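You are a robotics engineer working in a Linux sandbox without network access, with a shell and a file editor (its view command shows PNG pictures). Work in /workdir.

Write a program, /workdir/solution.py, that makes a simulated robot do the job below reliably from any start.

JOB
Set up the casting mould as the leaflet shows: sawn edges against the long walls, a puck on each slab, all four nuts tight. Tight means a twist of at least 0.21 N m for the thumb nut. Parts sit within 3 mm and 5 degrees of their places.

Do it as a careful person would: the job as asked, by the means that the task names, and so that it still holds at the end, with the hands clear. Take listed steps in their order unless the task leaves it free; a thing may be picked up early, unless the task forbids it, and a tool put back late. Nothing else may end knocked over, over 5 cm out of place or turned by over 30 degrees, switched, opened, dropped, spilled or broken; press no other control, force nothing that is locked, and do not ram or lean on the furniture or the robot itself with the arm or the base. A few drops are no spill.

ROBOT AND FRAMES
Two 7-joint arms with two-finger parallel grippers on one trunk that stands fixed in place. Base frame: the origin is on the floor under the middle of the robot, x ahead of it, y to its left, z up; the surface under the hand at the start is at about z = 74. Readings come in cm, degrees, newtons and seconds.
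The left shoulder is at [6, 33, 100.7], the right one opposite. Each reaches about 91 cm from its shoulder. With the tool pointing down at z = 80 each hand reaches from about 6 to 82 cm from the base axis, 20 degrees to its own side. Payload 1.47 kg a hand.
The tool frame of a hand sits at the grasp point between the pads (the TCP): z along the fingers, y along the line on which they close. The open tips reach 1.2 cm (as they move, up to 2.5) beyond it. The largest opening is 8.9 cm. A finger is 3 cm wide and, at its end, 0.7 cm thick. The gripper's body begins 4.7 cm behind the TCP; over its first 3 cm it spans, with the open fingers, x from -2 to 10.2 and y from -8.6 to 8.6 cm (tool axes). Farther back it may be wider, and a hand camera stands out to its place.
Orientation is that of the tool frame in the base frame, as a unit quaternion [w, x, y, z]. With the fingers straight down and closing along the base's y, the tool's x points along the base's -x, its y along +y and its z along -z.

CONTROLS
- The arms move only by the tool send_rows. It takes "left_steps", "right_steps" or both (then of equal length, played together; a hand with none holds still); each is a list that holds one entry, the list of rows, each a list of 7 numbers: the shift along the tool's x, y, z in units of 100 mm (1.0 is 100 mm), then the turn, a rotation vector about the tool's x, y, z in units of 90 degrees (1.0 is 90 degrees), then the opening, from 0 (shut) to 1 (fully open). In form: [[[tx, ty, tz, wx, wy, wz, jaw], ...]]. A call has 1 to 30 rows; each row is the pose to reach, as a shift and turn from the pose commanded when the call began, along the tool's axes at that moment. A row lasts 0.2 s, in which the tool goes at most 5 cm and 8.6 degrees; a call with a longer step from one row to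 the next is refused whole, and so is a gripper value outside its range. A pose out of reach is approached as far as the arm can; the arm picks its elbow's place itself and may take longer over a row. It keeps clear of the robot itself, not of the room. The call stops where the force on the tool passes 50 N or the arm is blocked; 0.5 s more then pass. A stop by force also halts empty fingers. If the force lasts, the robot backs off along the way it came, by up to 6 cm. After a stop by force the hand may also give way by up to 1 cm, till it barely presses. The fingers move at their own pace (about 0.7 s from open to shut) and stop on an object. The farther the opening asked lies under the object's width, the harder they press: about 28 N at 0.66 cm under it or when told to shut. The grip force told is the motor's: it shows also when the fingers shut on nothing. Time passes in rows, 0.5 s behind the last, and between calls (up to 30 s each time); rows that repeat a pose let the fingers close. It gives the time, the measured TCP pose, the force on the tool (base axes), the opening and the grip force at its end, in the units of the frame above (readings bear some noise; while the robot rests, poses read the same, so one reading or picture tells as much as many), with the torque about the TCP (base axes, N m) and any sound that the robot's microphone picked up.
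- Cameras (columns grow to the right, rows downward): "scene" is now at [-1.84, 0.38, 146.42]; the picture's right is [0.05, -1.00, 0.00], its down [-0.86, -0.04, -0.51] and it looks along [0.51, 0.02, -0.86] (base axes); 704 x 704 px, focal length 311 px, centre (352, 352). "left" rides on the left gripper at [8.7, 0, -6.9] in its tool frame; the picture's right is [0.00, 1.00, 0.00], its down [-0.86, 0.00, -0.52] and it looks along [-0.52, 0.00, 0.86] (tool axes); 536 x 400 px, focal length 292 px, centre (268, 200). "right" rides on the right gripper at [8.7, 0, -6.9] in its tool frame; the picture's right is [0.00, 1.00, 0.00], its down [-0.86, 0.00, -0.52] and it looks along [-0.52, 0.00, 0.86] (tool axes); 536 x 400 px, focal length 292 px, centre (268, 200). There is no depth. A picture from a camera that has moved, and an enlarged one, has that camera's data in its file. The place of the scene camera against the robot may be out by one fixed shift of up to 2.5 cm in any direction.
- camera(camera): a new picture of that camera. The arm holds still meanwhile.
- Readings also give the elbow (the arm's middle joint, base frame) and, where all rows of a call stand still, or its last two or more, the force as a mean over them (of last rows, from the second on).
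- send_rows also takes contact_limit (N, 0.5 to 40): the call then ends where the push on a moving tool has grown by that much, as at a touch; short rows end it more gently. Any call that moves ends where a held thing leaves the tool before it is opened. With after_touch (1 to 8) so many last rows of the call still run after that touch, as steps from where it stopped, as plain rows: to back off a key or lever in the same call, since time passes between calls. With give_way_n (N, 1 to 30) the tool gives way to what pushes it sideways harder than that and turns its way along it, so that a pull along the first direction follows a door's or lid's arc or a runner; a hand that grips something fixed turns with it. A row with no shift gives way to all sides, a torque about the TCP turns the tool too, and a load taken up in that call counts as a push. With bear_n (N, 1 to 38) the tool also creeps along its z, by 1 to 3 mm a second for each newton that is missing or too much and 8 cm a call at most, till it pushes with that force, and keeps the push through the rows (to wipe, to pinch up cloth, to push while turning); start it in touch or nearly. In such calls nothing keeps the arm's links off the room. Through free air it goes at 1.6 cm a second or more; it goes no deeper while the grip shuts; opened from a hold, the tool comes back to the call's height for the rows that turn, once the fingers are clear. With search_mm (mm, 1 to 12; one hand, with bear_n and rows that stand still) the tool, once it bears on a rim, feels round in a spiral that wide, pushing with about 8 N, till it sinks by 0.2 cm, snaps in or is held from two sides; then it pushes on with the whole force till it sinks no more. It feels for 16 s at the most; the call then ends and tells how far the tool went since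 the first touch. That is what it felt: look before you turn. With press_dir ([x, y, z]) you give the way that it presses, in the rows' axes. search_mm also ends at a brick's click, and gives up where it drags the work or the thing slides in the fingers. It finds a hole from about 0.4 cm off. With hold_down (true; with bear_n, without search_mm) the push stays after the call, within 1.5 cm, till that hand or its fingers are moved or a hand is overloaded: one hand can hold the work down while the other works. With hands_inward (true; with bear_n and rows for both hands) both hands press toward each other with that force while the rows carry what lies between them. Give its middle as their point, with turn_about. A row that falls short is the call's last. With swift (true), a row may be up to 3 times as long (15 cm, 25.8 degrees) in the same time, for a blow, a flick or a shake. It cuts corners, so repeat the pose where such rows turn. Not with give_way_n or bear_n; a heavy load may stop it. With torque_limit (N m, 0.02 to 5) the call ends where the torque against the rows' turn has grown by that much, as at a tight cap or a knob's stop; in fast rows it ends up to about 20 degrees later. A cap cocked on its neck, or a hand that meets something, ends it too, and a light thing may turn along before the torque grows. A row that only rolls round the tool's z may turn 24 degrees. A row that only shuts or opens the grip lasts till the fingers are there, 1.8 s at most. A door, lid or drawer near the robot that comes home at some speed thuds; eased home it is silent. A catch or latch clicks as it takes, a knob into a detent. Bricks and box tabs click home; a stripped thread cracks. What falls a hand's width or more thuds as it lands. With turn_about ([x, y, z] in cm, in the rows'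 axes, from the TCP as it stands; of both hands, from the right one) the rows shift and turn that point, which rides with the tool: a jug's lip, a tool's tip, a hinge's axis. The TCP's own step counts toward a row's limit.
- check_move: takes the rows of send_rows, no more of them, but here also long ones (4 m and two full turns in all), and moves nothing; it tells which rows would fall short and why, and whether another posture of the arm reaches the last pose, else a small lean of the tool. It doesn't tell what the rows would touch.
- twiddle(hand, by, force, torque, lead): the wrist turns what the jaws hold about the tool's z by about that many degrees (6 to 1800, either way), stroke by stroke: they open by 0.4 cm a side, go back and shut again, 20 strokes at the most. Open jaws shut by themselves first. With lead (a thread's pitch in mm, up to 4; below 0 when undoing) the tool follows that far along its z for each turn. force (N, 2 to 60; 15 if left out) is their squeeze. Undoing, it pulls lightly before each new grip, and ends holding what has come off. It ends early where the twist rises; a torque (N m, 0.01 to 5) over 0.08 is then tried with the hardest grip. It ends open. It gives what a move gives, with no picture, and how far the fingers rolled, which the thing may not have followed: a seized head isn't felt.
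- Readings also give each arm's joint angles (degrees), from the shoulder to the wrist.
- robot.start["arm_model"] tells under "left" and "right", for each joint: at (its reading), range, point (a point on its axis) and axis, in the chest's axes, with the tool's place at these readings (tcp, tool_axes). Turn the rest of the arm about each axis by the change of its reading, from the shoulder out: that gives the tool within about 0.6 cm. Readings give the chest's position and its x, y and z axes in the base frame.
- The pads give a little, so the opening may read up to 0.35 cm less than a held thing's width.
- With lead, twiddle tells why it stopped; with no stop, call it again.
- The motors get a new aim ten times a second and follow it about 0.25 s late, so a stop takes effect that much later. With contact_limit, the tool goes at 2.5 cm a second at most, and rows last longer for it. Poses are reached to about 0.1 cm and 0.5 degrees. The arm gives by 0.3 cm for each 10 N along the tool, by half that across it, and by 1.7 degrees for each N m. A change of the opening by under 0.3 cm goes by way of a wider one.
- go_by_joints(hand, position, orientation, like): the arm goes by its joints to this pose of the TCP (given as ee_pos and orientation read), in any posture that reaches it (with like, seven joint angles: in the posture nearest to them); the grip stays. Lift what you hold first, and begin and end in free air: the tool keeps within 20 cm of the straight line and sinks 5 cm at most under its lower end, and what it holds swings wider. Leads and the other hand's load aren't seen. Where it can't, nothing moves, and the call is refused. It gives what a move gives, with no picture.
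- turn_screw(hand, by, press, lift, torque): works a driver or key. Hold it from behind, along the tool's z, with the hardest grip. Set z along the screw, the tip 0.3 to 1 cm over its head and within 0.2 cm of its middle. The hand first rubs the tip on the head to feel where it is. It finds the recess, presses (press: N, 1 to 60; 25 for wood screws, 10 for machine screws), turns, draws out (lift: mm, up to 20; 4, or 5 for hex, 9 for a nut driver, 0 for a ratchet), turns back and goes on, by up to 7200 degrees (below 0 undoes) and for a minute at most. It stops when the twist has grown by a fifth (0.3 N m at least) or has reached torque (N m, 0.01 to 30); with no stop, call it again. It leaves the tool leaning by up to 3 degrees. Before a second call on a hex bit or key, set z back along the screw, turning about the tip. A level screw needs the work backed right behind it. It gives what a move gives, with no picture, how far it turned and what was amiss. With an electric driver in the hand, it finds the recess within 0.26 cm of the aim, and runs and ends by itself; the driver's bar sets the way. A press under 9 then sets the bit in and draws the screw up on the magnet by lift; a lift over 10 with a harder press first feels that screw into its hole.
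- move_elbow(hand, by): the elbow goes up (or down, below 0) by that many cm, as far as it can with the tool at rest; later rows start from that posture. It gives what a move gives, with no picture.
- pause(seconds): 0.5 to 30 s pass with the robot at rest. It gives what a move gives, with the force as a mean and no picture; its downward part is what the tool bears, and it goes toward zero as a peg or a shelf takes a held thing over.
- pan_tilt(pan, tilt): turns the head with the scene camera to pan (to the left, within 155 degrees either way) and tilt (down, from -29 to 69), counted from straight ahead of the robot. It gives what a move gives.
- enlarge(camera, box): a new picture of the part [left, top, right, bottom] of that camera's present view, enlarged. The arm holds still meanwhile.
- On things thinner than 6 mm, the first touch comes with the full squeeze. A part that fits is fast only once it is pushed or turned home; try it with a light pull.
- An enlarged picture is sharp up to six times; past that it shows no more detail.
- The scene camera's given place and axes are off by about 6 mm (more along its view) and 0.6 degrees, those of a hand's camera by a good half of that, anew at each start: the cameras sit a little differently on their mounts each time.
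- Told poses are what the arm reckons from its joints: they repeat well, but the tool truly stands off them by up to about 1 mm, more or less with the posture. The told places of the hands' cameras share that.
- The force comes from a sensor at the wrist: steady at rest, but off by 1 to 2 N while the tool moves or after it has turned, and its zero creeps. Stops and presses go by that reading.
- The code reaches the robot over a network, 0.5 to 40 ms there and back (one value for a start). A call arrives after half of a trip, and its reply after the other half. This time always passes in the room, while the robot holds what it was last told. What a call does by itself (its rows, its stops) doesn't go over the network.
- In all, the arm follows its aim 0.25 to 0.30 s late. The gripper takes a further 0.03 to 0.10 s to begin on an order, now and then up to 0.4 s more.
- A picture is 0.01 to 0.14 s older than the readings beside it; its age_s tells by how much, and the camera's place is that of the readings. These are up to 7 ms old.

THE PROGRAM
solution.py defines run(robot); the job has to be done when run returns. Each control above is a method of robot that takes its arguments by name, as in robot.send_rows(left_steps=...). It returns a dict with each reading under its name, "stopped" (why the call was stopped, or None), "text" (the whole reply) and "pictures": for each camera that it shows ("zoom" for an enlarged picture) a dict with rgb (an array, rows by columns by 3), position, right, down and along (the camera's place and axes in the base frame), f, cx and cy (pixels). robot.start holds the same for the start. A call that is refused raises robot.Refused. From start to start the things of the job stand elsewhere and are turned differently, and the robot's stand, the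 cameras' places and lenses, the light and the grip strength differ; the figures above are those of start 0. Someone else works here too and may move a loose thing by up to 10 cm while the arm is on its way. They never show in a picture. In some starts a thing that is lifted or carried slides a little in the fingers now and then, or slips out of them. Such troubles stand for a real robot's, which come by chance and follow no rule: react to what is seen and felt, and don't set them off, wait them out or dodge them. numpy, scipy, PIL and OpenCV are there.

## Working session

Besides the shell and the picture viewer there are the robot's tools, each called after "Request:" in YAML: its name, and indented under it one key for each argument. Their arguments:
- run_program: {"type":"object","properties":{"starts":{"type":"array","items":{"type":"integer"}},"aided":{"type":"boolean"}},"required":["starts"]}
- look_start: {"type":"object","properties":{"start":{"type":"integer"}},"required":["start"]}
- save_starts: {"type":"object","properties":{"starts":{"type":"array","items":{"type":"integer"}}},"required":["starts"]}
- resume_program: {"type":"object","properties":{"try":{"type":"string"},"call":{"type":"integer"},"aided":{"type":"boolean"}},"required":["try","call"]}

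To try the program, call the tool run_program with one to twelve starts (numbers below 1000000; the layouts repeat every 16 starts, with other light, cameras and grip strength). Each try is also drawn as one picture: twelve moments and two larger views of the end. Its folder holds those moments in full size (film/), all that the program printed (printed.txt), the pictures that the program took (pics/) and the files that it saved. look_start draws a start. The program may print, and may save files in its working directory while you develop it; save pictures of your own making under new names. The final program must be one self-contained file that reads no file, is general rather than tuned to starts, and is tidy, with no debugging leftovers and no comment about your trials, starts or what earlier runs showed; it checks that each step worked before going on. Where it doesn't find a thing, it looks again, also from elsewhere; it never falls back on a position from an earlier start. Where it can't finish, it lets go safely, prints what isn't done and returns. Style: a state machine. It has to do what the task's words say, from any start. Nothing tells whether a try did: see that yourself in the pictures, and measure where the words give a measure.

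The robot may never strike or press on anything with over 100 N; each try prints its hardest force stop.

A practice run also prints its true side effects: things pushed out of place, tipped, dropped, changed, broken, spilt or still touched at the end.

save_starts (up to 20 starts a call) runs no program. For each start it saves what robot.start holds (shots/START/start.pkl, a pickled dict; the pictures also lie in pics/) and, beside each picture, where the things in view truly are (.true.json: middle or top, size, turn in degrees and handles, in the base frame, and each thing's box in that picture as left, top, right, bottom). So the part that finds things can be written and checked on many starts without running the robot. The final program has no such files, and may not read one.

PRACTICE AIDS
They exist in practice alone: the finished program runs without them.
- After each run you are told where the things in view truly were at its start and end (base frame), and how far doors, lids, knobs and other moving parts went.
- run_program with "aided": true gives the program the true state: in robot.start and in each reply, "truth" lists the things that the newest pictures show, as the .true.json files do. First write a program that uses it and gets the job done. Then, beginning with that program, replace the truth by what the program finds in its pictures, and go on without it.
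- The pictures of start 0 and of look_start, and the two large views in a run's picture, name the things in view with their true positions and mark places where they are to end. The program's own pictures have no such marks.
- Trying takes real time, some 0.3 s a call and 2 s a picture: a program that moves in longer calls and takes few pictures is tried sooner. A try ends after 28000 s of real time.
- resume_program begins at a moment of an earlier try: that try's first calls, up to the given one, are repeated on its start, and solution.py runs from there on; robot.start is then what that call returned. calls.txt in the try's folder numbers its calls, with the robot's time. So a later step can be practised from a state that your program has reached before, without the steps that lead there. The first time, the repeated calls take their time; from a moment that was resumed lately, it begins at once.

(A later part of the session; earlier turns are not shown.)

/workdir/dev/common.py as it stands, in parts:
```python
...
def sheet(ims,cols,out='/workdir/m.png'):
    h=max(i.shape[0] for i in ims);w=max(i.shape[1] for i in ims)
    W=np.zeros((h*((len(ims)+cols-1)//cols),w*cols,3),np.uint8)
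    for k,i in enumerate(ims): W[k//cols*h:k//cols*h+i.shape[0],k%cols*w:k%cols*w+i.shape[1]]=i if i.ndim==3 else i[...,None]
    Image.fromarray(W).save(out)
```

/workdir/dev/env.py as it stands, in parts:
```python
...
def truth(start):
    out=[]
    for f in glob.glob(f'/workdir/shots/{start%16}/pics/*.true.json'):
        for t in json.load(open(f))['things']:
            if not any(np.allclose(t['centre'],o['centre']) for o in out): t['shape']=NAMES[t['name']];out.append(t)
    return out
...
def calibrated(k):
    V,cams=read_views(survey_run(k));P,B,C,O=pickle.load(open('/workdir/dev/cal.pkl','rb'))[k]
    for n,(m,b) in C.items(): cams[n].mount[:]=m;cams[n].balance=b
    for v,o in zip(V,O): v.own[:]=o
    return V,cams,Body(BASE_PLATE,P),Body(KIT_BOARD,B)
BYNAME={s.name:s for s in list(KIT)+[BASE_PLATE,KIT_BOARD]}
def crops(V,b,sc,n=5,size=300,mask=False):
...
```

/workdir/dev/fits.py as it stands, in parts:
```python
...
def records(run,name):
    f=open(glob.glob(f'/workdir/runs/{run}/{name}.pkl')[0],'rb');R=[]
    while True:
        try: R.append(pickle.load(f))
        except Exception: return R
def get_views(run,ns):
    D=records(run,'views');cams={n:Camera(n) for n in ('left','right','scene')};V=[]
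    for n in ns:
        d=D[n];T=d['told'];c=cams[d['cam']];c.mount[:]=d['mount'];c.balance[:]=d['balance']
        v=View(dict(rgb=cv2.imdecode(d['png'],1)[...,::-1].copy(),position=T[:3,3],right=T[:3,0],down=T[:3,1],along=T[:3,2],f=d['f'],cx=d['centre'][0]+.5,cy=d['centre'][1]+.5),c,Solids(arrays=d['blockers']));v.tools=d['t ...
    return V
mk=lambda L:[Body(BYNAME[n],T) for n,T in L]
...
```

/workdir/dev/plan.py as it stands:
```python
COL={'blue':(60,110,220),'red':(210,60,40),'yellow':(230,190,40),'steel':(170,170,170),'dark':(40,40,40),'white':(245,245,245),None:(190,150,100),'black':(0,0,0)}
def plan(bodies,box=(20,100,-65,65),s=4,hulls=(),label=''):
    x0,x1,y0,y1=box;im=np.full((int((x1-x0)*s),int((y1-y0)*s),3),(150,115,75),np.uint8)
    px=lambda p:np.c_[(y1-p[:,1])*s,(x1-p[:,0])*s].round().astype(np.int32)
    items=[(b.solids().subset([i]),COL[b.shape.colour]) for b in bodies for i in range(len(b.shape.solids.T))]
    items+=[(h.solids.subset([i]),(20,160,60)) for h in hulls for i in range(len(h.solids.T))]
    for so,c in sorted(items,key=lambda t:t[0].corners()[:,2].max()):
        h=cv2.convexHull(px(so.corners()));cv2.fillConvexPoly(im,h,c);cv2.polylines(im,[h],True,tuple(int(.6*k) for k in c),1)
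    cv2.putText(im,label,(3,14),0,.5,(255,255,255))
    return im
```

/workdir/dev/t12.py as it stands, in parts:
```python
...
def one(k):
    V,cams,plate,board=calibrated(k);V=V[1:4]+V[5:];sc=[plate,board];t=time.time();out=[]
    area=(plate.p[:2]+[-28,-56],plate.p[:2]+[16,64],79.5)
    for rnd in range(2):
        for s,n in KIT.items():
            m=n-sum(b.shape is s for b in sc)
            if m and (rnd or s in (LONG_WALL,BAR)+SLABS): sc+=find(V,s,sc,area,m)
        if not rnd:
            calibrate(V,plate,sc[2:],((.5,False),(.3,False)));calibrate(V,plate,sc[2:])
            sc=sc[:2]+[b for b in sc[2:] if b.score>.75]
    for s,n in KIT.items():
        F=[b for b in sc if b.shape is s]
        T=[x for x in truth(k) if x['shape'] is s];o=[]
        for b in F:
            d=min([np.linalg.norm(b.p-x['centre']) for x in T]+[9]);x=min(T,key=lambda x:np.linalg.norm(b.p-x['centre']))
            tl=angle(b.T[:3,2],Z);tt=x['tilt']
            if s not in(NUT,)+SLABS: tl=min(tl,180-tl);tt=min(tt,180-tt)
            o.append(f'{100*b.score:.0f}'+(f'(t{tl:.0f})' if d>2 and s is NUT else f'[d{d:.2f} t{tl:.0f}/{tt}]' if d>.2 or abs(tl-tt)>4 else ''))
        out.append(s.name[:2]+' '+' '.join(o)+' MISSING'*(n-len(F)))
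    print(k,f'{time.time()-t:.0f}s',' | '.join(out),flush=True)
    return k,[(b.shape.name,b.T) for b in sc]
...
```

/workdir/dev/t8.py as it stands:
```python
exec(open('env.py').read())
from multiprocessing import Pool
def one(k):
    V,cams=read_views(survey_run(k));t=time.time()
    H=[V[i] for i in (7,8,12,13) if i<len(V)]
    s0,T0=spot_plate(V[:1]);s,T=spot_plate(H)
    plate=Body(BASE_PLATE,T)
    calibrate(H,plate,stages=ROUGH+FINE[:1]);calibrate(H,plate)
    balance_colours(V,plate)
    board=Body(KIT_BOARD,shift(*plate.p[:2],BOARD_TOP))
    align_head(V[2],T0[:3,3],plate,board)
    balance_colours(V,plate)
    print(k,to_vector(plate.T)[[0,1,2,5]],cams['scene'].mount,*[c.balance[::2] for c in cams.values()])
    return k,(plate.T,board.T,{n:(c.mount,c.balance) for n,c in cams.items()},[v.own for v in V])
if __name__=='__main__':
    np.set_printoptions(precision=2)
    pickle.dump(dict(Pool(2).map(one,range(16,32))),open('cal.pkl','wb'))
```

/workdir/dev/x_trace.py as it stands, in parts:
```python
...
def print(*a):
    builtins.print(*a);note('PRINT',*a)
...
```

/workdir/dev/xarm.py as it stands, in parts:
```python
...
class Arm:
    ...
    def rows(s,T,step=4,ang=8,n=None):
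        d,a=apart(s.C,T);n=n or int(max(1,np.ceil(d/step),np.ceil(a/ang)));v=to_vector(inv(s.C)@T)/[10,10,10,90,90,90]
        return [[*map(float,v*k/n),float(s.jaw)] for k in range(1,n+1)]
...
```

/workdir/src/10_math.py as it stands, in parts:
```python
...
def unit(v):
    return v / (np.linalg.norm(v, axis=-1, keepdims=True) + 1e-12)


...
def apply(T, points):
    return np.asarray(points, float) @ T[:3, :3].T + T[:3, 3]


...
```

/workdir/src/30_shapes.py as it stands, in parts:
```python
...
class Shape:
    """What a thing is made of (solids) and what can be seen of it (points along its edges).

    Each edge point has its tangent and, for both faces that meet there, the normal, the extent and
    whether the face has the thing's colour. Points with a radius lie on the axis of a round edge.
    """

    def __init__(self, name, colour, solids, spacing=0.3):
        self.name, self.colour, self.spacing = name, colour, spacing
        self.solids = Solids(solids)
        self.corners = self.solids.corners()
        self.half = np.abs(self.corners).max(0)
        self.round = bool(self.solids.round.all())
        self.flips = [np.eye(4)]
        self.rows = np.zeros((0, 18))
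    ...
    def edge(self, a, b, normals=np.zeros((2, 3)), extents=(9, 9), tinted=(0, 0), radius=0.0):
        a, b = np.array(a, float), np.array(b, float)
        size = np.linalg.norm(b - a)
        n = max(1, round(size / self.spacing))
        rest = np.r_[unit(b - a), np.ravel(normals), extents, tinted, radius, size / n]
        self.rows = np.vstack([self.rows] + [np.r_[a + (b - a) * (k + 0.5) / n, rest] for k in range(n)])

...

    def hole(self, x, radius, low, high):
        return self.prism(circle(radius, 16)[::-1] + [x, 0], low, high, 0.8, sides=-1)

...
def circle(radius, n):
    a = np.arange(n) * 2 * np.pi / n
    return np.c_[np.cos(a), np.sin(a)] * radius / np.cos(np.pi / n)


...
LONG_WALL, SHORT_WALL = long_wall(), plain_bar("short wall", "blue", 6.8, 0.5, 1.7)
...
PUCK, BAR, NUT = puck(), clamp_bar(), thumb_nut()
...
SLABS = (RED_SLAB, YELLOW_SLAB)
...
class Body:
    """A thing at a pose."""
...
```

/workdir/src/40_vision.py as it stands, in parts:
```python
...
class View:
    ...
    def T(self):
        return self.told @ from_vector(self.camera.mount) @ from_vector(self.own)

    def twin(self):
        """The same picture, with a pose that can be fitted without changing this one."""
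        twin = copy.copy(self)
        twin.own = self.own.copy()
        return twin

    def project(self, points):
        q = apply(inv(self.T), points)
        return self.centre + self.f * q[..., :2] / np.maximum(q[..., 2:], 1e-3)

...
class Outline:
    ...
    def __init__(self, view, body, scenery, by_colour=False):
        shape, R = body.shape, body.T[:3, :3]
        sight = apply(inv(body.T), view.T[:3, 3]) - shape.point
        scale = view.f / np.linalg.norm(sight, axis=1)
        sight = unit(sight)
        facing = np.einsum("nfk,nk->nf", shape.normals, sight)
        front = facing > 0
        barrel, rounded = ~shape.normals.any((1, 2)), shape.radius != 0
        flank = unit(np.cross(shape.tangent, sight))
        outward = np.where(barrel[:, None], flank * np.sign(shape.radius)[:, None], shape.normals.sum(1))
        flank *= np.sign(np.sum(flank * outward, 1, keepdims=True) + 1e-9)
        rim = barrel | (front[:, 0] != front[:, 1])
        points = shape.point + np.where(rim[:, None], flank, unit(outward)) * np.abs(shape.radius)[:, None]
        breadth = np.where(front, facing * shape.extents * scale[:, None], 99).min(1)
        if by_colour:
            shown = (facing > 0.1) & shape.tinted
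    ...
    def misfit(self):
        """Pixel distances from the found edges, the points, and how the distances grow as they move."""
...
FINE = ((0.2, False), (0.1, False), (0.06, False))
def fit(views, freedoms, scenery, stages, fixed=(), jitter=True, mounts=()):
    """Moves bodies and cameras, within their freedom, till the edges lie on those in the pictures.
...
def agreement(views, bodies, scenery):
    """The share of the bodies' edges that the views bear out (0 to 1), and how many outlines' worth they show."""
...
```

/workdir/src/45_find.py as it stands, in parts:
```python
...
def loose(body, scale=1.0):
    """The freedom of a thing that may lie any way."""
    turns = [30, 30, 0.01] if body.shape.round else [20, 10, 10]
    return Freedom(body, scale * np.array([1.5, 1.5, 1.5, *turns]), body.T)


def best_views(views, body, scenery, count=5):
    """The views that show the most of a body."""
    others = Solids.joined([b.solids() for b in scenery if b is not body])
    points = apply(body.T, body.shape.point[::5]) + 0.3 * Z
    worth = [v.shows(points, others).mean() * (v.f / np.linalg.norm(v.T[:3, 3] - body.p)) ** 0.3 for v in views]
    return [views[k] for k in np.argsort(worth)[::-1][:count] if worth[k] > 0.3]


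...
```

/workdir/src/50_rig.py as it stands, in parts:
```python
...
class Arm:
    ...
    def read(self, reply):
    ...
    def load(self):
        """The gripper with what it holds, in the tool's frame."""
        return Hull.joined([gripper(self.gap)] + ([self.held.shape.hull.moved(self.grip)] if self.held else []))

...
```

View /workdir/m.png

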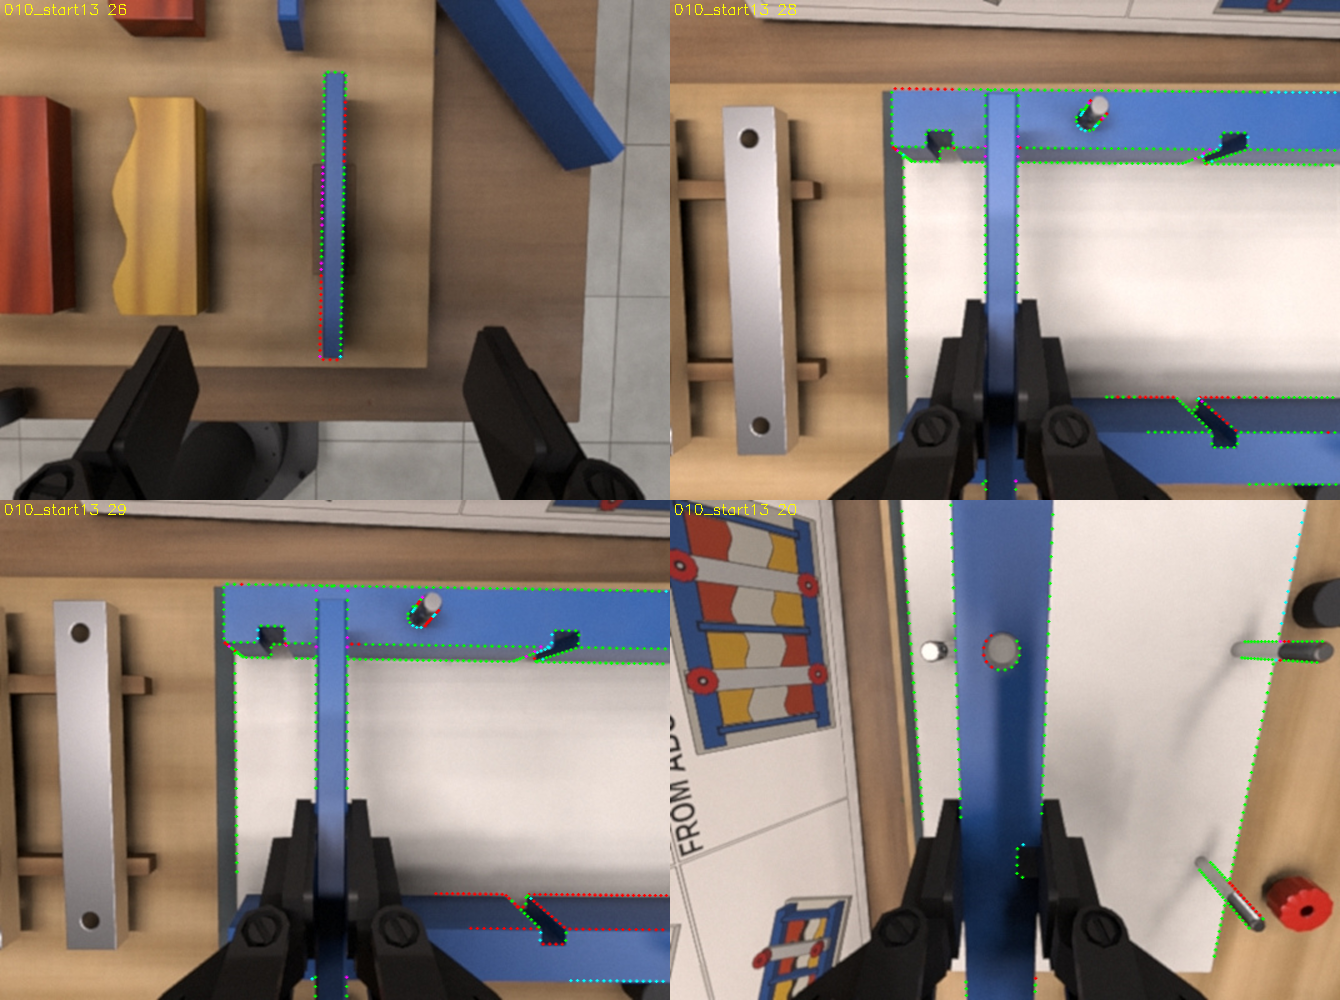

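```bash
cd /workdir && ls runs/012_start0; W=150 dev/tr 012_start0 105 200 | tail -52; grep -v "^#" runs/012_start0/trace.txt | grep -v "^left\|^right\|^chest\|^head" | head -20
```

```text
calls.txt
film
film.png
fits.pkl
pics
printed.txt
solution.py
states.pkl
trace.txt
views.pkl
#113 206s track base plate 3 v [3] 0.96 d [0.07 0.05 0 0. 0 -0.04]
#113 206s track thumb nut 1 v [3] 0.86 d [-0.12 -0.01 0.05 0.06 -1.54 0 ]
#114 208s > l 6r p [43.76 3.28 85.87] f [0. -0.6 -0.9] t [0.07 -0.02 0.01] gap 3.04 27.7
#115 211s > l 18r L3 p [43.63 3.32 85.22] f [-0.8 2.3 0.1] t [-0.05 0.01 0.01] gap 3.04 27.7 stopped in row 11 (left hand): the force on the tool chan
#115 211s H [-0.07 0.06 1.87]
#116 214s > l 12r {'torque_limit': 0.3} p [43.74 3.23 85.17] f [0.4 0.3 -3.2] t [-0.1 0.03 -0.01] gap 3.04 27.9
#116 214s H [0.06 -0.06 1.82] turned 96.21495608836383
#117 215s > l 2r p [43.78 3.29 85.22] f [0.1 0.6 0.3] t [-0.07 0.03 -0.02] gap 4.24 0.0
#118 215s > view 4 left
#118 215s track thumb nut 1 v [4] 0.89 d [0 0 0.01 0.13 -0.94 0 ]
#118 215s SEEN [0.06 -0.06 1.82]
#119 216s > l 4r {'swift': True} p [43.72 3.34 85.26] f [0. -0.1 0 ] t [0.01 0 0. ] gap 4.24 0.0
#120 218s > l 2r p [43.62 3.33 85.23] f [-2.5 -0.3 0.5] t [0. 0.05 -0.02] gap 3.17 27.6
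#121 221s > l 12r {'torque_limit': 0.3} p [43.77 3.24 85.18] f [-2.6 -1.3 1.2] t [-0.1 0 0.02] gap 3.17 28.0
#121 221s H [0.09 -0.05 1.83] turned 95.98479935727295
#122 222s > l 2r p [43.81 3.4 85.19] f [-0.2 0.7 0.3] t [-0.09 -0.01 -0.01] gap 4.24 0.0
#123 222s > view 5 left
#123 222s track thumb nut 1 v [5] 0.86 d [-0.01 0.01 -0.04 0.03 -0.19 0 ]
#123 222s SEEN [0.08 -0.04 1.79]
#124 223s > l 4r {'swift': True} p [43.6 3.38 85.17] f [0. -0.3 0.3] t [0.04 0.01 0.01] gap 4.24 0.1
#125 225s > l 2r p [43.6 3.36 85.18] f [-0.2 -0.1 0.3] t [0.01 -0.02 0 ] gap 3.17 27.6
#126 228s > l 12r {'torque_limit': 0.3} p [43.8 3.26 85.15] f [1. -1.4 0.3] t [-0.09 0.03 0.02] gap 3.17 27.3
#126 228s H [0.13 -0.03 1.8 ] turned 96.4202561598908
#127 229s > l 2r p [43.8 3.36 85.14] f [0. 0.8 0.5] t [-0.11 0.02 -0.01] gap 4.24 0.0
#128 229s > view 6 left
#128 229s track thumb nut 1 v [6] 0.86 d [-0.01 0 -0.07 0.72 -0.71 0 ]
#128 229s SEEN [0.11 -0.04 1.73]
#129 231s > l 4r {'swift': True} p [43.62 3.4 85.17] f [0.1 0.2 -0.2] t [-0.01 0.02 -0.01] gap 4.24 0.2
#130 232s > l 2r p [43.6 3.39 85.17] f [-0.6 -0.1 -0.2] t [0.01 0.05 0 ] gap 3.04 27.7
#131 235s > l 12r {'torque_limit': 0.3} p [43.81 3.23 85.14] f [1.1 -1.5 0.3] t [-0.09 0.02 0.03] gap 3.04 27.6
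#131 235s H [0.13 -0.06 1.79] turned 96.37315262619569
#132 236s > l 2r p [43.77 3.38 85.19] f [-0.3 0.7 0.2] t [-0.09 -0.02 0 ] gap 4.24 0.0
#133 236s > view 7 left
#133 236s track thumb nut 1 v [7] 0.87 d [-0.02 0.02 -0.11 0.03 -1.05 0 ]
#133 236s SEEN [0.12 -0.04 1.67]
#134 237s > l 4r {'swift': True} p [43.73 3.34 85.19] f [0.3 0.1 0.1] t [-0.02 0.03 -0.01] gap 4.24 0.1
#135 238s > l 2r p [43.62 3.31 85.16] f [-1.9 -0.4 0.3] t [-0.02 -0.01 0.02] gap 3.17 27.7
#136 300s > l twiddle {'hand': 'left', 'by': 1800, 'lead': 1.25, 'torque': 0.3} p [43.64 3.2 84.75] f [0. 1. 0.5] t [-0.14 0.03 -0.01] gap 4.75 0.0 fi
#136 300s _joint angles: [18.3, 11.9, 20.4, 124.4, -5.1, 44.3, -143.2]
#137 300s > view 8 left
#137 300s track thumb nut 1 v [8] 0.84 d [0. 0.05 0.05 -0.39 0.63 0 ]
#137 300s SEEN [0.01 -0.07 1.45]
#138 361s > l twiddle {'hand': 'left', 'by': 1800, 'lead': 1.25, 'torque': 0.3} p [43.66 3.33 84.44] f [0.2 0.9 0.3] t [-0.13 0.03 0 ] gap 4.56 0.0 fi
#138 361s left_elbow: [16.1, 28.2, 128.28]
#139 361s > view 9 left
#139 361s track thumb nut 1 v [9] 0.89 d [0 0 0 -0.12 0.25 0 ]
#139 361s SEEN [0.01 0.08 1.09]
#140 374s > l twiddle {'hand': 'left', 'by': 1800, 'lead': 1.25, 'torque': 0.3} p [43.7 3.33 84.46] f [0.3 0.9 0.4] t [-0.13 0.05 -0.01] gap 4.75 0.0 
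#140 374s 2]
#141 374s > view 10 left
#141 374s track thumb nut 1 v [10] 0.87 d [-0.02 0.01 -0.04 0.1 -0.97 0 ]
#141 374s SEEN [0.03 0.07 1.06]
fingers rolled: 1010.0
strokes: 7
fingers rolled: 680.0
strokes: 6
stopped: the twist at the wrist rose to the torque asked for
fingers rolled: 1.0
strokes: 2
stopped: the twist at the wrist rose to the torque asked for
```

```bash
cd /workdir && W=130 dev/tr 010_start13 99 122 | grep -v view
```

```text
#99 176s track base plate 3 v [27] 0.00 d [0 0 0 0. 0 0.]
#100 178s > l 5r p [48.76 -26. 82.54] f [-0.2 0.5 0.4] t [-0.06 0.01 -0.01] gap 3.03 0.0
#101 181s > l 12r L4.0 p [50.43 -25.92 79.47] f [-0.1 0.1 -0.1] t [-0.01 -0.03 0 ] gap 3.03 0.0
#102 182s > l 2r p [50.43 -25.92 79.48] f [-0.2 -0.4 0.2] t [0.01 0 0. ] gap 1.0 28.3
#103 183s > l 3r L15 p [50.46 -25.88 80.95] f [0. 0.2 -0.3] t [-0.03 0.02 -0.02] gap 1.0 27.8
#103 183s STATE deliver left short wall wall 345 cpu 33
#103 183s STATE fit_in left short wall wall 345 cpu 33
#104 188s > l 22r p [64.16 21.87 85.73] f [-0.1 0.2 -0.3] t [-0.03 0 -0.02] gap 1.0 29.0
#105 188s track base plate 3 v [28] 0.93 d [0.03 0.02 0 0 0 -0.02]
#105 188s track short wall 1 v [28] 0.77 d [-0.06 0 0.35 0 1.85 0 ]
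#106 190s > l 4r p [63.94 24.47 85.41] f [0. 0.1 -0.1] t [-0.02 0.03 -0.01] gap 1.0 27.9
#107 190s > l 1r p [63.95 24.48 85.36] f [0.2 0.3 -0.3] t [-0.03 0.05 0 ] gap 1.0 28.3
#108 193s > l 9r L2.5 p [63.91 24.46 84.53] f [-0.2 0 -0.6] t [0. -0.03 0 ] gap 1.0 27.5
#109 194s > l 8r L7 p [63.92 24.45 84.32] f [0.1 0.2 -0.4] t [-0.04 0.03 -0.02] gap 1.0 27.9 stopped in row 4 (left hand): the for
#110 195s > l 7r L7 p [64. 24.49 84.15] f [0. 0 -0.7] t [0. -0.02 0.01] gap 1.0 28.7 stopped in row 4 (left hand): the force on th
#111 196s > l 7r L7 p [63.91 24.46 83.97] f [0.3 0 -0.5] t [0.01 0.05 0.01] gap 1.0 27.8 stopped in row 4 (left hand): the force o
#112 198s > l 6r L7 p [63.91 24.48 83.88] f [-0.4 -0.2 0.1] t [0.02 -0.02 0.01] gap 1.0 27.9 stopped in row 3 (left hand): the for
#113 199s > l 4r L15 p [63.96 24.53 85.56] f [-0.2 0 -0.2] t [-0.01 -0.01 -0.01] gap 1.0 27.8
#114 202s > l 12r p [64. 21.91 85.79] f [0.3 0.2 -0.5] t [-0.02 0.04 -0.02] gap 1.0 27.6
#115 202s track base plate 3 v [29] 0.75 d [-0.01 0.02 0 0 0 -0.05]
#115 202s track short wall 1 v [29] 0.78 d [0.36 0.01 0.16 0.06 -5.19 -0.03]
#116 203s > l 4r p [63.43 24.49 85.23] f [-0.1 0 -0.5] t [0.01 0 0.01] gap 1.0 27.7
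#117 204s > l 1r p [63.42 24.58 85.35] f [0. -0.1 -0.8] t [0.01 -0.01 0.01] gap 1.0 28.0
#118 207s > l 10r L2.5 p [63.39 24.51 84.34] f [0.1 -0.3 0 ] t [0.04 0.05 0.03] gap 1.0 27.7
#119 208s > l 7r L7 p [63.44 24.47 84.19] f [0.1 0.4 -0.7] t [-0.05 0 -0.03] gap 1.0 27.7 stopped in row 3 (left hand): the force 
#120 209s > l 7r L7 p [63.48 24.45 84.11] f [-0.3 -0.1 0.2] t [0.02 0.02 0.02] gap 1.0 27.9 stopped in row 3 (left hand): the forc
#121 210s > l 7r L7 p [63.38 24.53 84.02] f [-0.2 -0.1 -0.4] t [0.01 -0.02 0.01] gap 1.0 27.8 stopped in row 3 (left hand): the fo
#122 211s > l 7r L7 p [63.43 24.47 83.9 ] f [0.2 0.1 -0.5] t [-0.01 0.05 -0.01] gap 1.0 28.2 stopped in row 4 (left hand): the for
```

```bash
cd /workdir/dev && export OMP_NUM_THREADS=1 OPENBLAS_NUM_THREADS=1 PYTHONUNBUFFERED=1 && (cd .. && git init -q 2>/dev/null; git add src dev/*.py >/dev/null 2>&1; git -c user.name=x -c user.email=x@x commit -qm base; git log --oneline | head -2) ; sed -i 's/sc=\[plate,board\];t=time/sc=[plate,board];TB=[Body(TABLE,shift(0,0,74))];t=time/; s/sc+=find(V,s,sc,area,m)/sc+=find(V,s,sc+TB,area,m)/' t12.py && python3 - <<'E'
import re
p='/workdir/src/30_shapes.py';s=open(p).read()
s=s.replace("""        n = max(1, round(size / self.spacing))
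        rest = np.r_[unit(b - a), np.ravel(normals), extents, tinted, radius, size / n]""","""        n = max(1, round(size / self.spacing))
        worth = min(size, 4 * (size / 4) ** 0.3)
        rest = np.r_[unit(b - a), np.ravel(normals), extents, tinted, radius, worth / n]""")
s=s.replace("""whether the face has the thing's colour. Points with a radius lie on the axis of a round edge.
""","""whether the face has the thing's colour. Points with a radius lie on the axis of a round edge.
    Long edges count for less than their length, so that ends, holes and grooves have a say.
""")
open(p,'w').write(s)
E
cp cal.pkl cal_old.pkl; time python3 t8.py | sort | cut -c1-110; time python3 t12.py | sort
```

```text
16 [51.03 -2.9  77.13  0.14] [ 0.54  1.15  1.29  0.51  0.01 -0.28] [1.04 0.96] [1.01 0.99] [1.01 0.98]
17 [75.96  7.03 77.1   0.08] [-1.25  0.85  1.52 -0.1  -0.17  0.03] [0.97 1.02] [1.01 0.99] [0.95 1.01]
18 [70.96  7.01 77.11  0.04] [ 0.49  1.63  0.61 -0.2   0.02  0.13] [1.   1.01] [1.03 0.96] [1.09 0.96]
19 [75.99  7.01 77.1   0.04] [ 1.18  0.36  1.1   0.18  0.51 -0.26] [1. 1.] [1.01 1.  ] [0.98 1.02]
20 [70.95  7.07 77.1   0.  ] [-0.08  1.   -0.59 -0.65  0.23  0.34] [0.99 1.01] [1.02 0.97] [0.99 1.  ]
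21 [70.99 -3.   77.1  -0.04] [ 0.22  1.12 -0.56  0.32 -0.1  -0.07] [0.99 1.03] [1.02 0.99] [1.01 0.97]
22 [75.95  2.11 77.12  0.11] [-0.51  1.64 -0.24  0.06 -0.28 -0.22] [0.97 1.05] [0.96 1.08] [0.91 1.17]
23 [70.98 -2.98 77.13 -0.01] [ 0.63 -0.07  1.52 -0.01  0.3   0.01] [1.   1.01] [0.97 1.04] [0.98 1.03]
24 [75.97  7.01 77.1   0.05] [-1.08  0.46  0.97  0.14  0.52 -0.08] [0.95 1.05] [0.96 1.05] [0.98 1.04]
25 [75.98 -3.07 77.13 -0.09] [-1.05  3.54  2.82  1.14  0.23 -0.1 ] [1.   1.02] [1.03 1.01] [1.02 1.  ]
26 [71.   -8.04 77.13 -0.05] [-1.2   0.81  1.24  0.17  0.14  0.34] [0.96 1.01] [1.   0.99] [0.98 1.02]
27 [70.96  2.05 77.13  0.01] [ 0.64  2.18  0.64 -0.43  0.27  0.38] [1.09 0.97] [1.03 1.  ] [0.98 1.02]
28 [65.94 -7.92 77.1   0.08] [-0.81  0.96  2.34  0.37  0.81 -0.01] [0.98 1.  ] [0.99 1.  ] [1.04 0.99]
29 [66.06 12.14 77.1   0.09] [-0.77  0.26  1.29 -0.22 -0.17 -0.06] [1.04 0.96] [1. 1.] [0.99 0.99]
30 [65.95 -2.95 77.09 -0.08] [-1.55  1.78  0.41 -0.14  0.45  0.85] [0.96 1.06] [1. 1.] [0.87 1.17]
31 [75.96 -2.97 77.11  0.02] [-1.42  1.03  2.01  0.04 -0.43  0.04] [1.   1.03] [1.01 1.01] [1.   1.04]
16 22s lo 92 83 | sh 96 88 83[d0.18 t83/90] | re 82 74 | ye 77 85 | cl 91 81 | th 95 89(t1) 86(t90) 85(t1) | pu 92 91 81 79
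17 14s lo 86 82 | sh 90[d0.33 t0/0] 84 84 | re 88 80 | ye 87 85 | cl 96 84 | th 93(t1) 86 78(t0) 72(t53) | pu 96 90 88 83
18 17s lo 98 90 | sh 88 87 86[d0.29 t1/0] | re 90 84 | ye 89 82 | cl 95 93 | th 96(t0) 95(t1) 82 79(t68) | pu 89 82 76[d1.55 t54/0] 74[d0.76 t9/45]
19 18s lo 93 MISSING | sh 91 85 82 | re 87 86 | ye 87 86 | cl 98 97 | th 95(t1) 94 94(t1) 78(t91) | pu 91 90 85 83
20 13s lo 98 89 | sh 87[d0.12 t6/0] 79 73[d0.25 t1/0] | re 97 91 | ye 90 86 | cl 96 91 | th 98 95(t1) 95(t1) 80(t51) | pu 97 90 88 88
21 14s lo 96 94 | sh 89[d0.30 t0/0] 81 76 | re 87 86 | ye 86 80 | cl 95 91 | th 98(t0) 96(t1) 88(t90) 81 | pu 96 91 88 82
22 13s lo 91 90 | sh 90[d0.23 t0/0] 86 82[d0.22 t11/9] | re 92 83 | ye 82 81 | cl 96 92 | th 96(t1) 94(t0) 94(t1) 75[d0.27 t54/50] | pu 87 81 76 73
23 15s lo 86 84 | sh 89[d0.30 t0/0] 88[d0.26 t77/82] 78[d0.21 t89/90] | re 86 83 | ye 78 76 | cl 92 91 | th 95(t1) 94(t1) 94 91(t0) | pu 86 85 76 70[d0.38 t54/90]
24 17s lo 85 81 | sh 89[d0.27 t1/0] 85[d0.25 t1/0] 74 | re 88 85 | ye 85 81 | cl 96 94 | th 97 95(t1) 92(t1) 86(t1) | pu 94 89 74 73
25 30s lo 98 92 | sh 85[d0.19 t4/0] 85 70 | re 82 84 | ye 85 74 | cl 85 83 | th 97(t0) 96(t1) 94(t0) 62 | pu 85 81 74 73
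26 11s lo 97 93 | sh 90[d0.33 t0/0] 82[d0.24 t9/8] 79[d0.33 t9/10] | re 88 84 | ye 86 78 | cl 96 93 | th 96(t1) 95 93(t1) 92(t1) | pu 96 91 91 89
27 15s lo 97 93 | sh 95 80[d0.11 t84/90] 75[d0.33 t1/0] | re 88 77 | ye 88 85 | cl 95 92 | th 96(t0) 95 94(t0) 86(t0) | pu 92 91 89 83
28 18s lo 95 87 | sh 94 80 78 | re 87 85 | ye 84 74 | cl 94 94 | th 97 96(t0) 95(t0) 86(t1) | pu 92 90 85 81
29 13s lo 87 84[d0.21 t0/0] | sh 97[d0.29 t8/9] 91 90 | re 79 79 | ye 87 81 | cl 96 96 | th 97(t0) 96(t0) 85 80(t60) | pu 79 73[d0.94 t53/0] 63[d0.10 t80/0] MISSING
30 19s lo 90 86 | sh 97[d0.57 t1/0] 96[d0.96 t1/0] 93[d0.33 t82/82] | re 80 73 | ye 90 78 | cl 93 90 | th 95(t0) 93(t0) 92 80(t15) | pu 89[d0.21 t3/0] 83[d0.16 t4/0] 83 MISSING
31 15s lo 99 98 | sh 91 90[d0.31 t0/0] 88 | re 89 84 | ye 80 79 | cl 95 94 | th 95(t1) 95(t0) 93(t1) 75 | pu 90 90 87 80bash: git: command not found
bash: git: command not found

real	0m17.556s
user	0m31.593s
sys	0m0.639s

real	2m25.969s
user	4m20.165s
sys	0m5.640s
```

```bash
cd /workdir/dev && mkdir -p ../bak && cp -r ../src ../bak/1 && export OMP_NUM_THREADS=1 OPENBLAS_NUM_THREADS=1 PYTHONUNBUFFERED=1 && cat > t21.py <<'E'
exec(open('env.py').read())
R=pickle.load(open('found.pkl','rb'));ims=[]
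for k in range(16,32):
    B=[Body(BYNAME[n],T) for n,T in R[k]];o=[]
    for b in B:
        if b.shape is SHORT_WALL:
            x=min([x for x in truth(k) if x['shape'] is b.shape],key=lambda x:np.linalg.norm(b.p-x['centre']));e=b.p-x['centre'];o.append(e.round(2))
            if k in(17,26,30) and np.linalg.norm(e)>.3 and len(ims)<15:
                V,*_=calibrated(k);ims+=crops(V[1:4]+V[5:],b,B,5,260)
    print(k,*o)
sheet(ims,5)
E
python3 t21.py
```

```text
16 [ 0.11 -0.08 -0.02] [ 0.06  0.01 -0.12] [0.03 0.01 0.18]
17 [ 0.06 -0.   -0.32] [ 0.01 -0.05 -0.07] [-0.02 -0.04 -0.09]
18 [-0.09  0.07  0.07] [-0.02 -0.01 -0.06] [ 0.03  0.   -0.29]
19 [ 0.04 -0.06 -0.08] [ 0.06 -0.02 -0.08] [ 0.03 -0.05 -0.08]
20 [ 0.08  0.03 -0.09] [-0.1  -0.04  0.02] [ 0.06 -0.04 -0.25]
21 [ 0.06 -0.04 -0.29] [-0.09 -0.03  0.06] [-0.08 -0.05 -0.16]
22 [ 0.05  0.1  -0.2 ] [0.02 0.18 0.04] [ 0.19  0.05 -0.09]
23 [ 0.12  0.01 -0.28] [-0.08  0.1   0.23] [-0.05 -0.14 -0.14]
24 [ 0.09 -0.08 -0.24] [ 0.09 -0.03 -0.23] [-0.1  -0.02  0.06]
25 [-0.15 -0.12 -0.01] [-0.09 -0.06 -0.14] [-0.02 -0.11 -0.07]
26 [ 0.06 -0.15 -0.29] [ 0.08 -0.22 -0.07] [ 0.02 -0.32 -0.08]
27 [ 0.04 -0.08 -0.14] [-0.1  -0.04  0.04] [ 0.13 -0.11 -0.29]
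28 [-0.07  0.06 -0.12] [ 0.03  0.04 -0.01] [-0.04 -0.05  0.01]
29 [ 0.25 -0.13 -0.06] [ 0.15  0.02 -0.01] [ 0.15 -0.05 -0.07]
30 [ 0.15 -0.2  -0.52] [ 0.5  -0.34 -0.74] [-0.25  0.17  0.14]
31 [-0.06 -0.02  0.  ] [ 0.06 -0.05 -0.3 ] [ 0.02 -0.1  -0.09]
```

View /workdir/m.png

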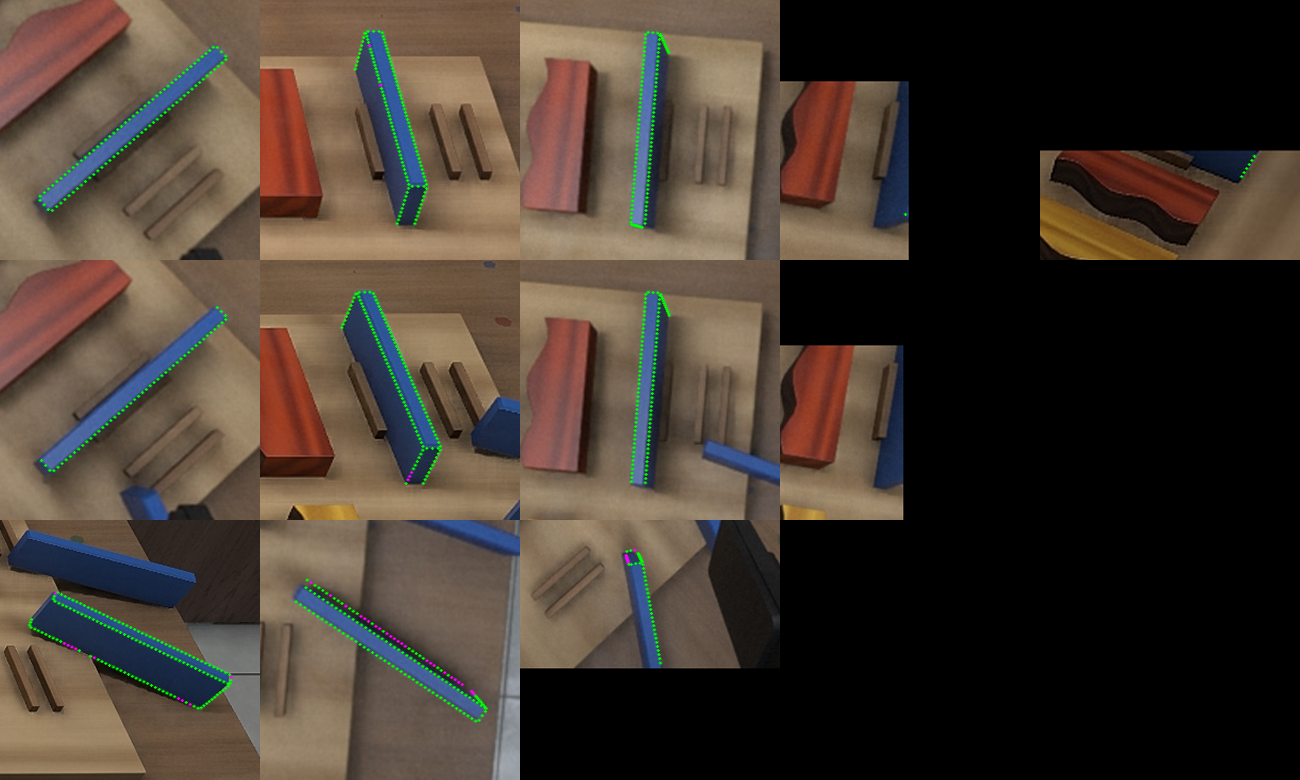

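```bash
cd /workdir/dev && export OMP_NUM_THREADS=1 OPENBLAS_NUM_THREADS=1 PYTHONUNBUFFERED=1 && cp cal.pkl cal_new.pkl && cp cal_old.pkl cal.pkl && sed -i 's/(size \/ 4) \*\* 0.3)/(size \/ 4) ** 1.0)/' ../src/30_shapes.py && python3 t12.py 17 18 19 23 29 30 | sort | sed 's/ | re.*| th/ | th/'; sed -i 's/(size \/ 4) \*\* 1.0)/(size \/ 4) ** 0.3)/' ../src/30_shapes.py; cp cal_new.pkl cal.pkl
```

```text
17 14s lo 89 87 | sh 89[d0.22 t1/0] 86[d0.31 t0/0] 85 | th 94(t1) 86 76(t0) 73(t52) | pu 96 93 88 86
18 14s lo 98 92 | sh 87 86[d0.31 t1/0] 86 | th 97(t0) 96(t1) 81 79(t68) | pu 89 82 81 78[d0.29 t57/0]
19 12s lo 98 95 | sh 89 85 84[d0.48 t1/0] | th 95(t1) 94(t1) 94 78(t91) | pu 90 90 83 81
23 21s lo 91 90 | sh 87[d0.22 t77/82] 87[d0.29 t0/0] 84[d0.20 t89/90] | th 95(t1) 94(t1) 93 91(t0) | pu 84 83 74 71[d0.40 t50/90]
29 14s lo 90 88[d0.21 t0/0] | sh 98[d0.38 t8/9] 93[d0.22 t3/0] 92 | th 97(t0) 96(t0) 85 78(t60) | pu 79 74[d0.78 t54/0] 64[d0.11 t80/0] MISSING
30 12s lo 96 85 | sh 98[d0.76 t1/0] 98[d1.32 t1/0] 89[d0.65 t82/82] | th 95(t0) 93(t0) 92 80(t15) | pu 89[d0.22 t3/0] 84[d0.20 t2/0] 83 MISSING
```

```bash
cd /workdir/dev && export OMP_NUM_THREADS=1 OPENBLAS_NUM_THREADS=1 PYTHONUNBUFFERED=1 && cat > t22.py <<'E'
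__name__='x';exec(open('fits.py').read())
def close(v,b,p,w=1.6,size=260):
    c=v.project(apply(b.T,p));s=size/2/(w*v.f/np.linalg.norm(v.T[:3,3]-apply(b.T,p)))
    M=np.array([[s,0,size/2-s*c[0]],[0,s,size/2-s*c[1]]]);im=cv2.warpAffine((255*(v.raw/255)**.7).astype(np.uint8),M,(size,size),flags=cv2.INTER_CUBIC)
    for q in v.project(apply(b.T,b.shape.corners)): cv2.circle(im,tuple(((q*s+M[:,2])*8).astype(int)),14,(255,0,0),-1,cv2.LINE_AA,3)
    return im
ims=[]
for run,n in (('010_start13',26),('010_start0',27)):
    r=[r for r in records(run,'fits') if n in r['views']][-1];b=mk(r['bodies'])[0];v=get_views(run,[n])[0];print(b.p)
    ims+=[close(v,b,(s*6.8,0,1.7)) for s in (1,-1)]
    V=get_views(run,range(1,18))
    for v in V: v.camera.mount[:]=records(run,'states')[-1]['cams'][['scene','left','right'].index(v.camera.name)][0]
    for v in best_views(V,b,[],3): ims+=[close(v,b,(s*6.8,0,0),2.2) for s in (1,-1)]
print([(t['centre'],t['size']) for k in (13,0) for t in truth(k) if t['shape'] is SHORT_WALL])
sheet(ims,4)
E
python3 t22.py
```

```text
[ 52.428 -25.946  77.093]
[ 58.975 -49.694  76.588]
[([68.5, -23.8, 77.1], [1.0, 13.6, 3.4]), ([60.9, -35.7, 76.4], [1.0, 13.6, 3.4]), ([52.5, -26.0, 77.1], [1.0, 13.6, 3.4]), ([53.5, -38.8, 77.1], [1.0, 13.6, 3.4]), ([58.9, -49.7, 76.6], [1.0, 13.6, 3.4]), ([41.9, -49.3, 74.5], [1.0, 13.6, 3.4])]
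```

View /workdir/m.png

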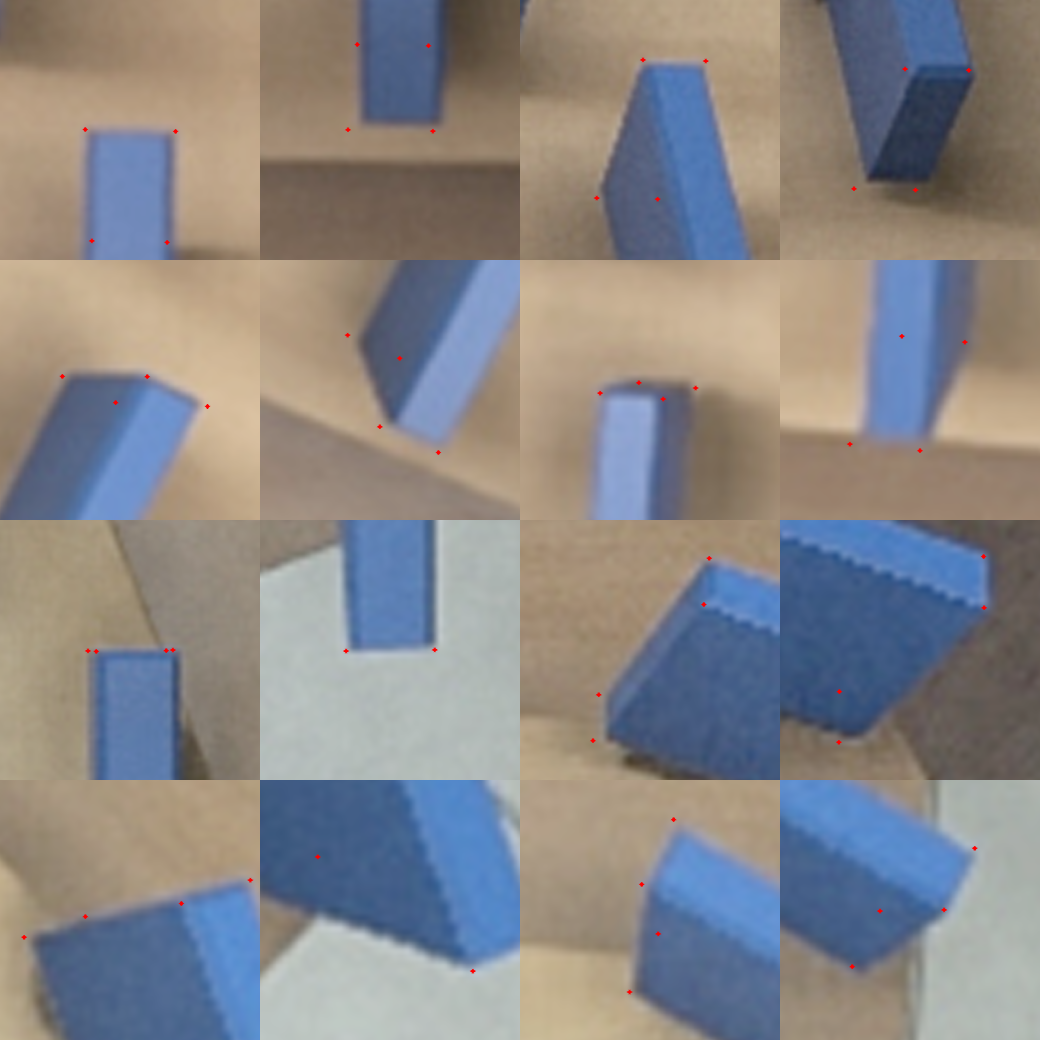

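```bash
cd /workdir/dev && export OMP_NUM_THREADS=1 OPENBLAS_NUM_THREADS=1 PYTHONUNBUFFERED=1 && python3 - <<'E'
p='/workdir/src/30_shapes.py';s=open(p).read()
s=s.replace('''    def hole(self, x, radius, low, high):''','''    def bevelled(self, radius):
        """Rounds off the level edges that the shape has so far."""
        level = np.abs(self.tangent[:, 2]) < 0.5
        self.rows[level, 0:3] -= radius * self.normals[level].sum(1)
        self.rows[level, 16] = radius
        return self

    def hole(self, x, radius, low, high):''')
open(p,'w').write(s)
p='/workdir/src/40_vision.py';s=open(p).read()
s=s.replace("barrel, rounded = ~shape.normals.any((1, 2)), shape.radius != 0","barrel, rounded = ~shape.normals.any((1, 2)), shape.radius > 0.17")
open(p,'w').write(s)
E
cat > t23.py <<'E'
exec(open('env.py').read())
from multiprocessing import Pool
R=pickle.load(open('found.pkl','rb'));BV=(0,.05,.1,.13,.165)
def one(k):
    V,*_=calibrated(k);V=V[1:4]+V[5:];B=[Body(BYNAME[n],T) for n,T in R[k]];out=[]
    for b in B[2:]:
        T=[x for x in truth(k) if x['shape'] is b.shape];x=min(T,key=lambda x:np.linalg.norm(b.p-x['centre']))
        if np.linalg.norm(b.p-x['centre'])>.4 or b.shape is NUT: continue
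        W=best_views(V,b,B);rows=b.shape.rows.copy();T0=b.T;r=[]
        for bv in BV:
            b.shape.rows=rows.copy();hole=~b.shape.tinted.any(1)&(b.shape is not BAR) if b.shape not in SLABS else np.zeros(len(rows),bool)
            if b.shape is BAR: hole=b.shape.extents[:,0]==.8
            b.shape.bevelled(bv);b.shape.rows[hole]=rows[hole];b.T=T0;tw=[v.twin() for v in W]
            O=fit(tw,[loose(b,.3)],B,FINE);m=np.concatenate([(o.misfit()[0]/o.scale)[o.found] for o in O])
            r.append([b.p[2]-x['centre'][2],agreement(tw,[b],B)[0],np.mean(np.abs(m))*10,np.mean(m)*10])
        b.shape.rows=rows;b.T=T0;out.append((b.shape.name,r))
    return out
if __name__=='__main__':
    A=sum(Pool(2).map(one,(17,18,20,21,22,24,26,27,28,31)),[])
    for n in dict.fromkeys(a for a,_ in A):
        print(n);print(np.mean([r for a,r in A if a==n],0).T)
E
python3 t23.py
```

```text
long wall
[[-0.014  0.024  0.052  0.059  0.065]
 [ 0.912  0.913  0.913  0.912  0.901]
 [ 0.182  0.17   0.216  0.255  0.303]
 [ 0.035 -0.029 -0.089 -0.126 -0.17 ]]
red slab
[[-0.043 -0.006  0.035  0.046  0.042]
 [ 0.861  0.863  0.857  0.85   0.819]
 [ 0.298  0.301  0.339  0.392  0.464]
 [ 0.003 -0.095 -0.18  -0.244 -0.319]]
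yellow slab
[[-0.078 -0.045 -0.     0.011  0.012]
 [ 0.83   0.828  0.822  0.81   0.785]
 [ 0.267  0.27   0.295  0.331  0.393]
 [ 0.058 -0.008 -0.083 -0.141 -0.214]]
clamp bar
[[-0.043 -0.015  0.008  0.017  0.023]
 [ 0.939  0.936  0.917  0.901  0.871]
 [ 0.288  0.271  0.304  0.343  0.4  ]
 [ 0.073 -0.016 -0.123 -0.188 -0.259]]
short wall
[[-0.16  -0.14  -0.117 -0.108 -0.091]
 [ 0.843  0.857  0.87   0.874  0.876]
 [ 0.433  0.418  0.406  0.413  0.404]
 [ 0.232  0.204  0.163  0.117  0.104]]
puck
[[-0.074 -0.057 -0.04  -0.02   0.003]
 [ 0.839  0.892  0.911  0.916  0.918]
 [ 0.398  0.317  0.233  0.201  0.198]
 [ 0.229  0.162  0.065  0.002 -0.059]]
```

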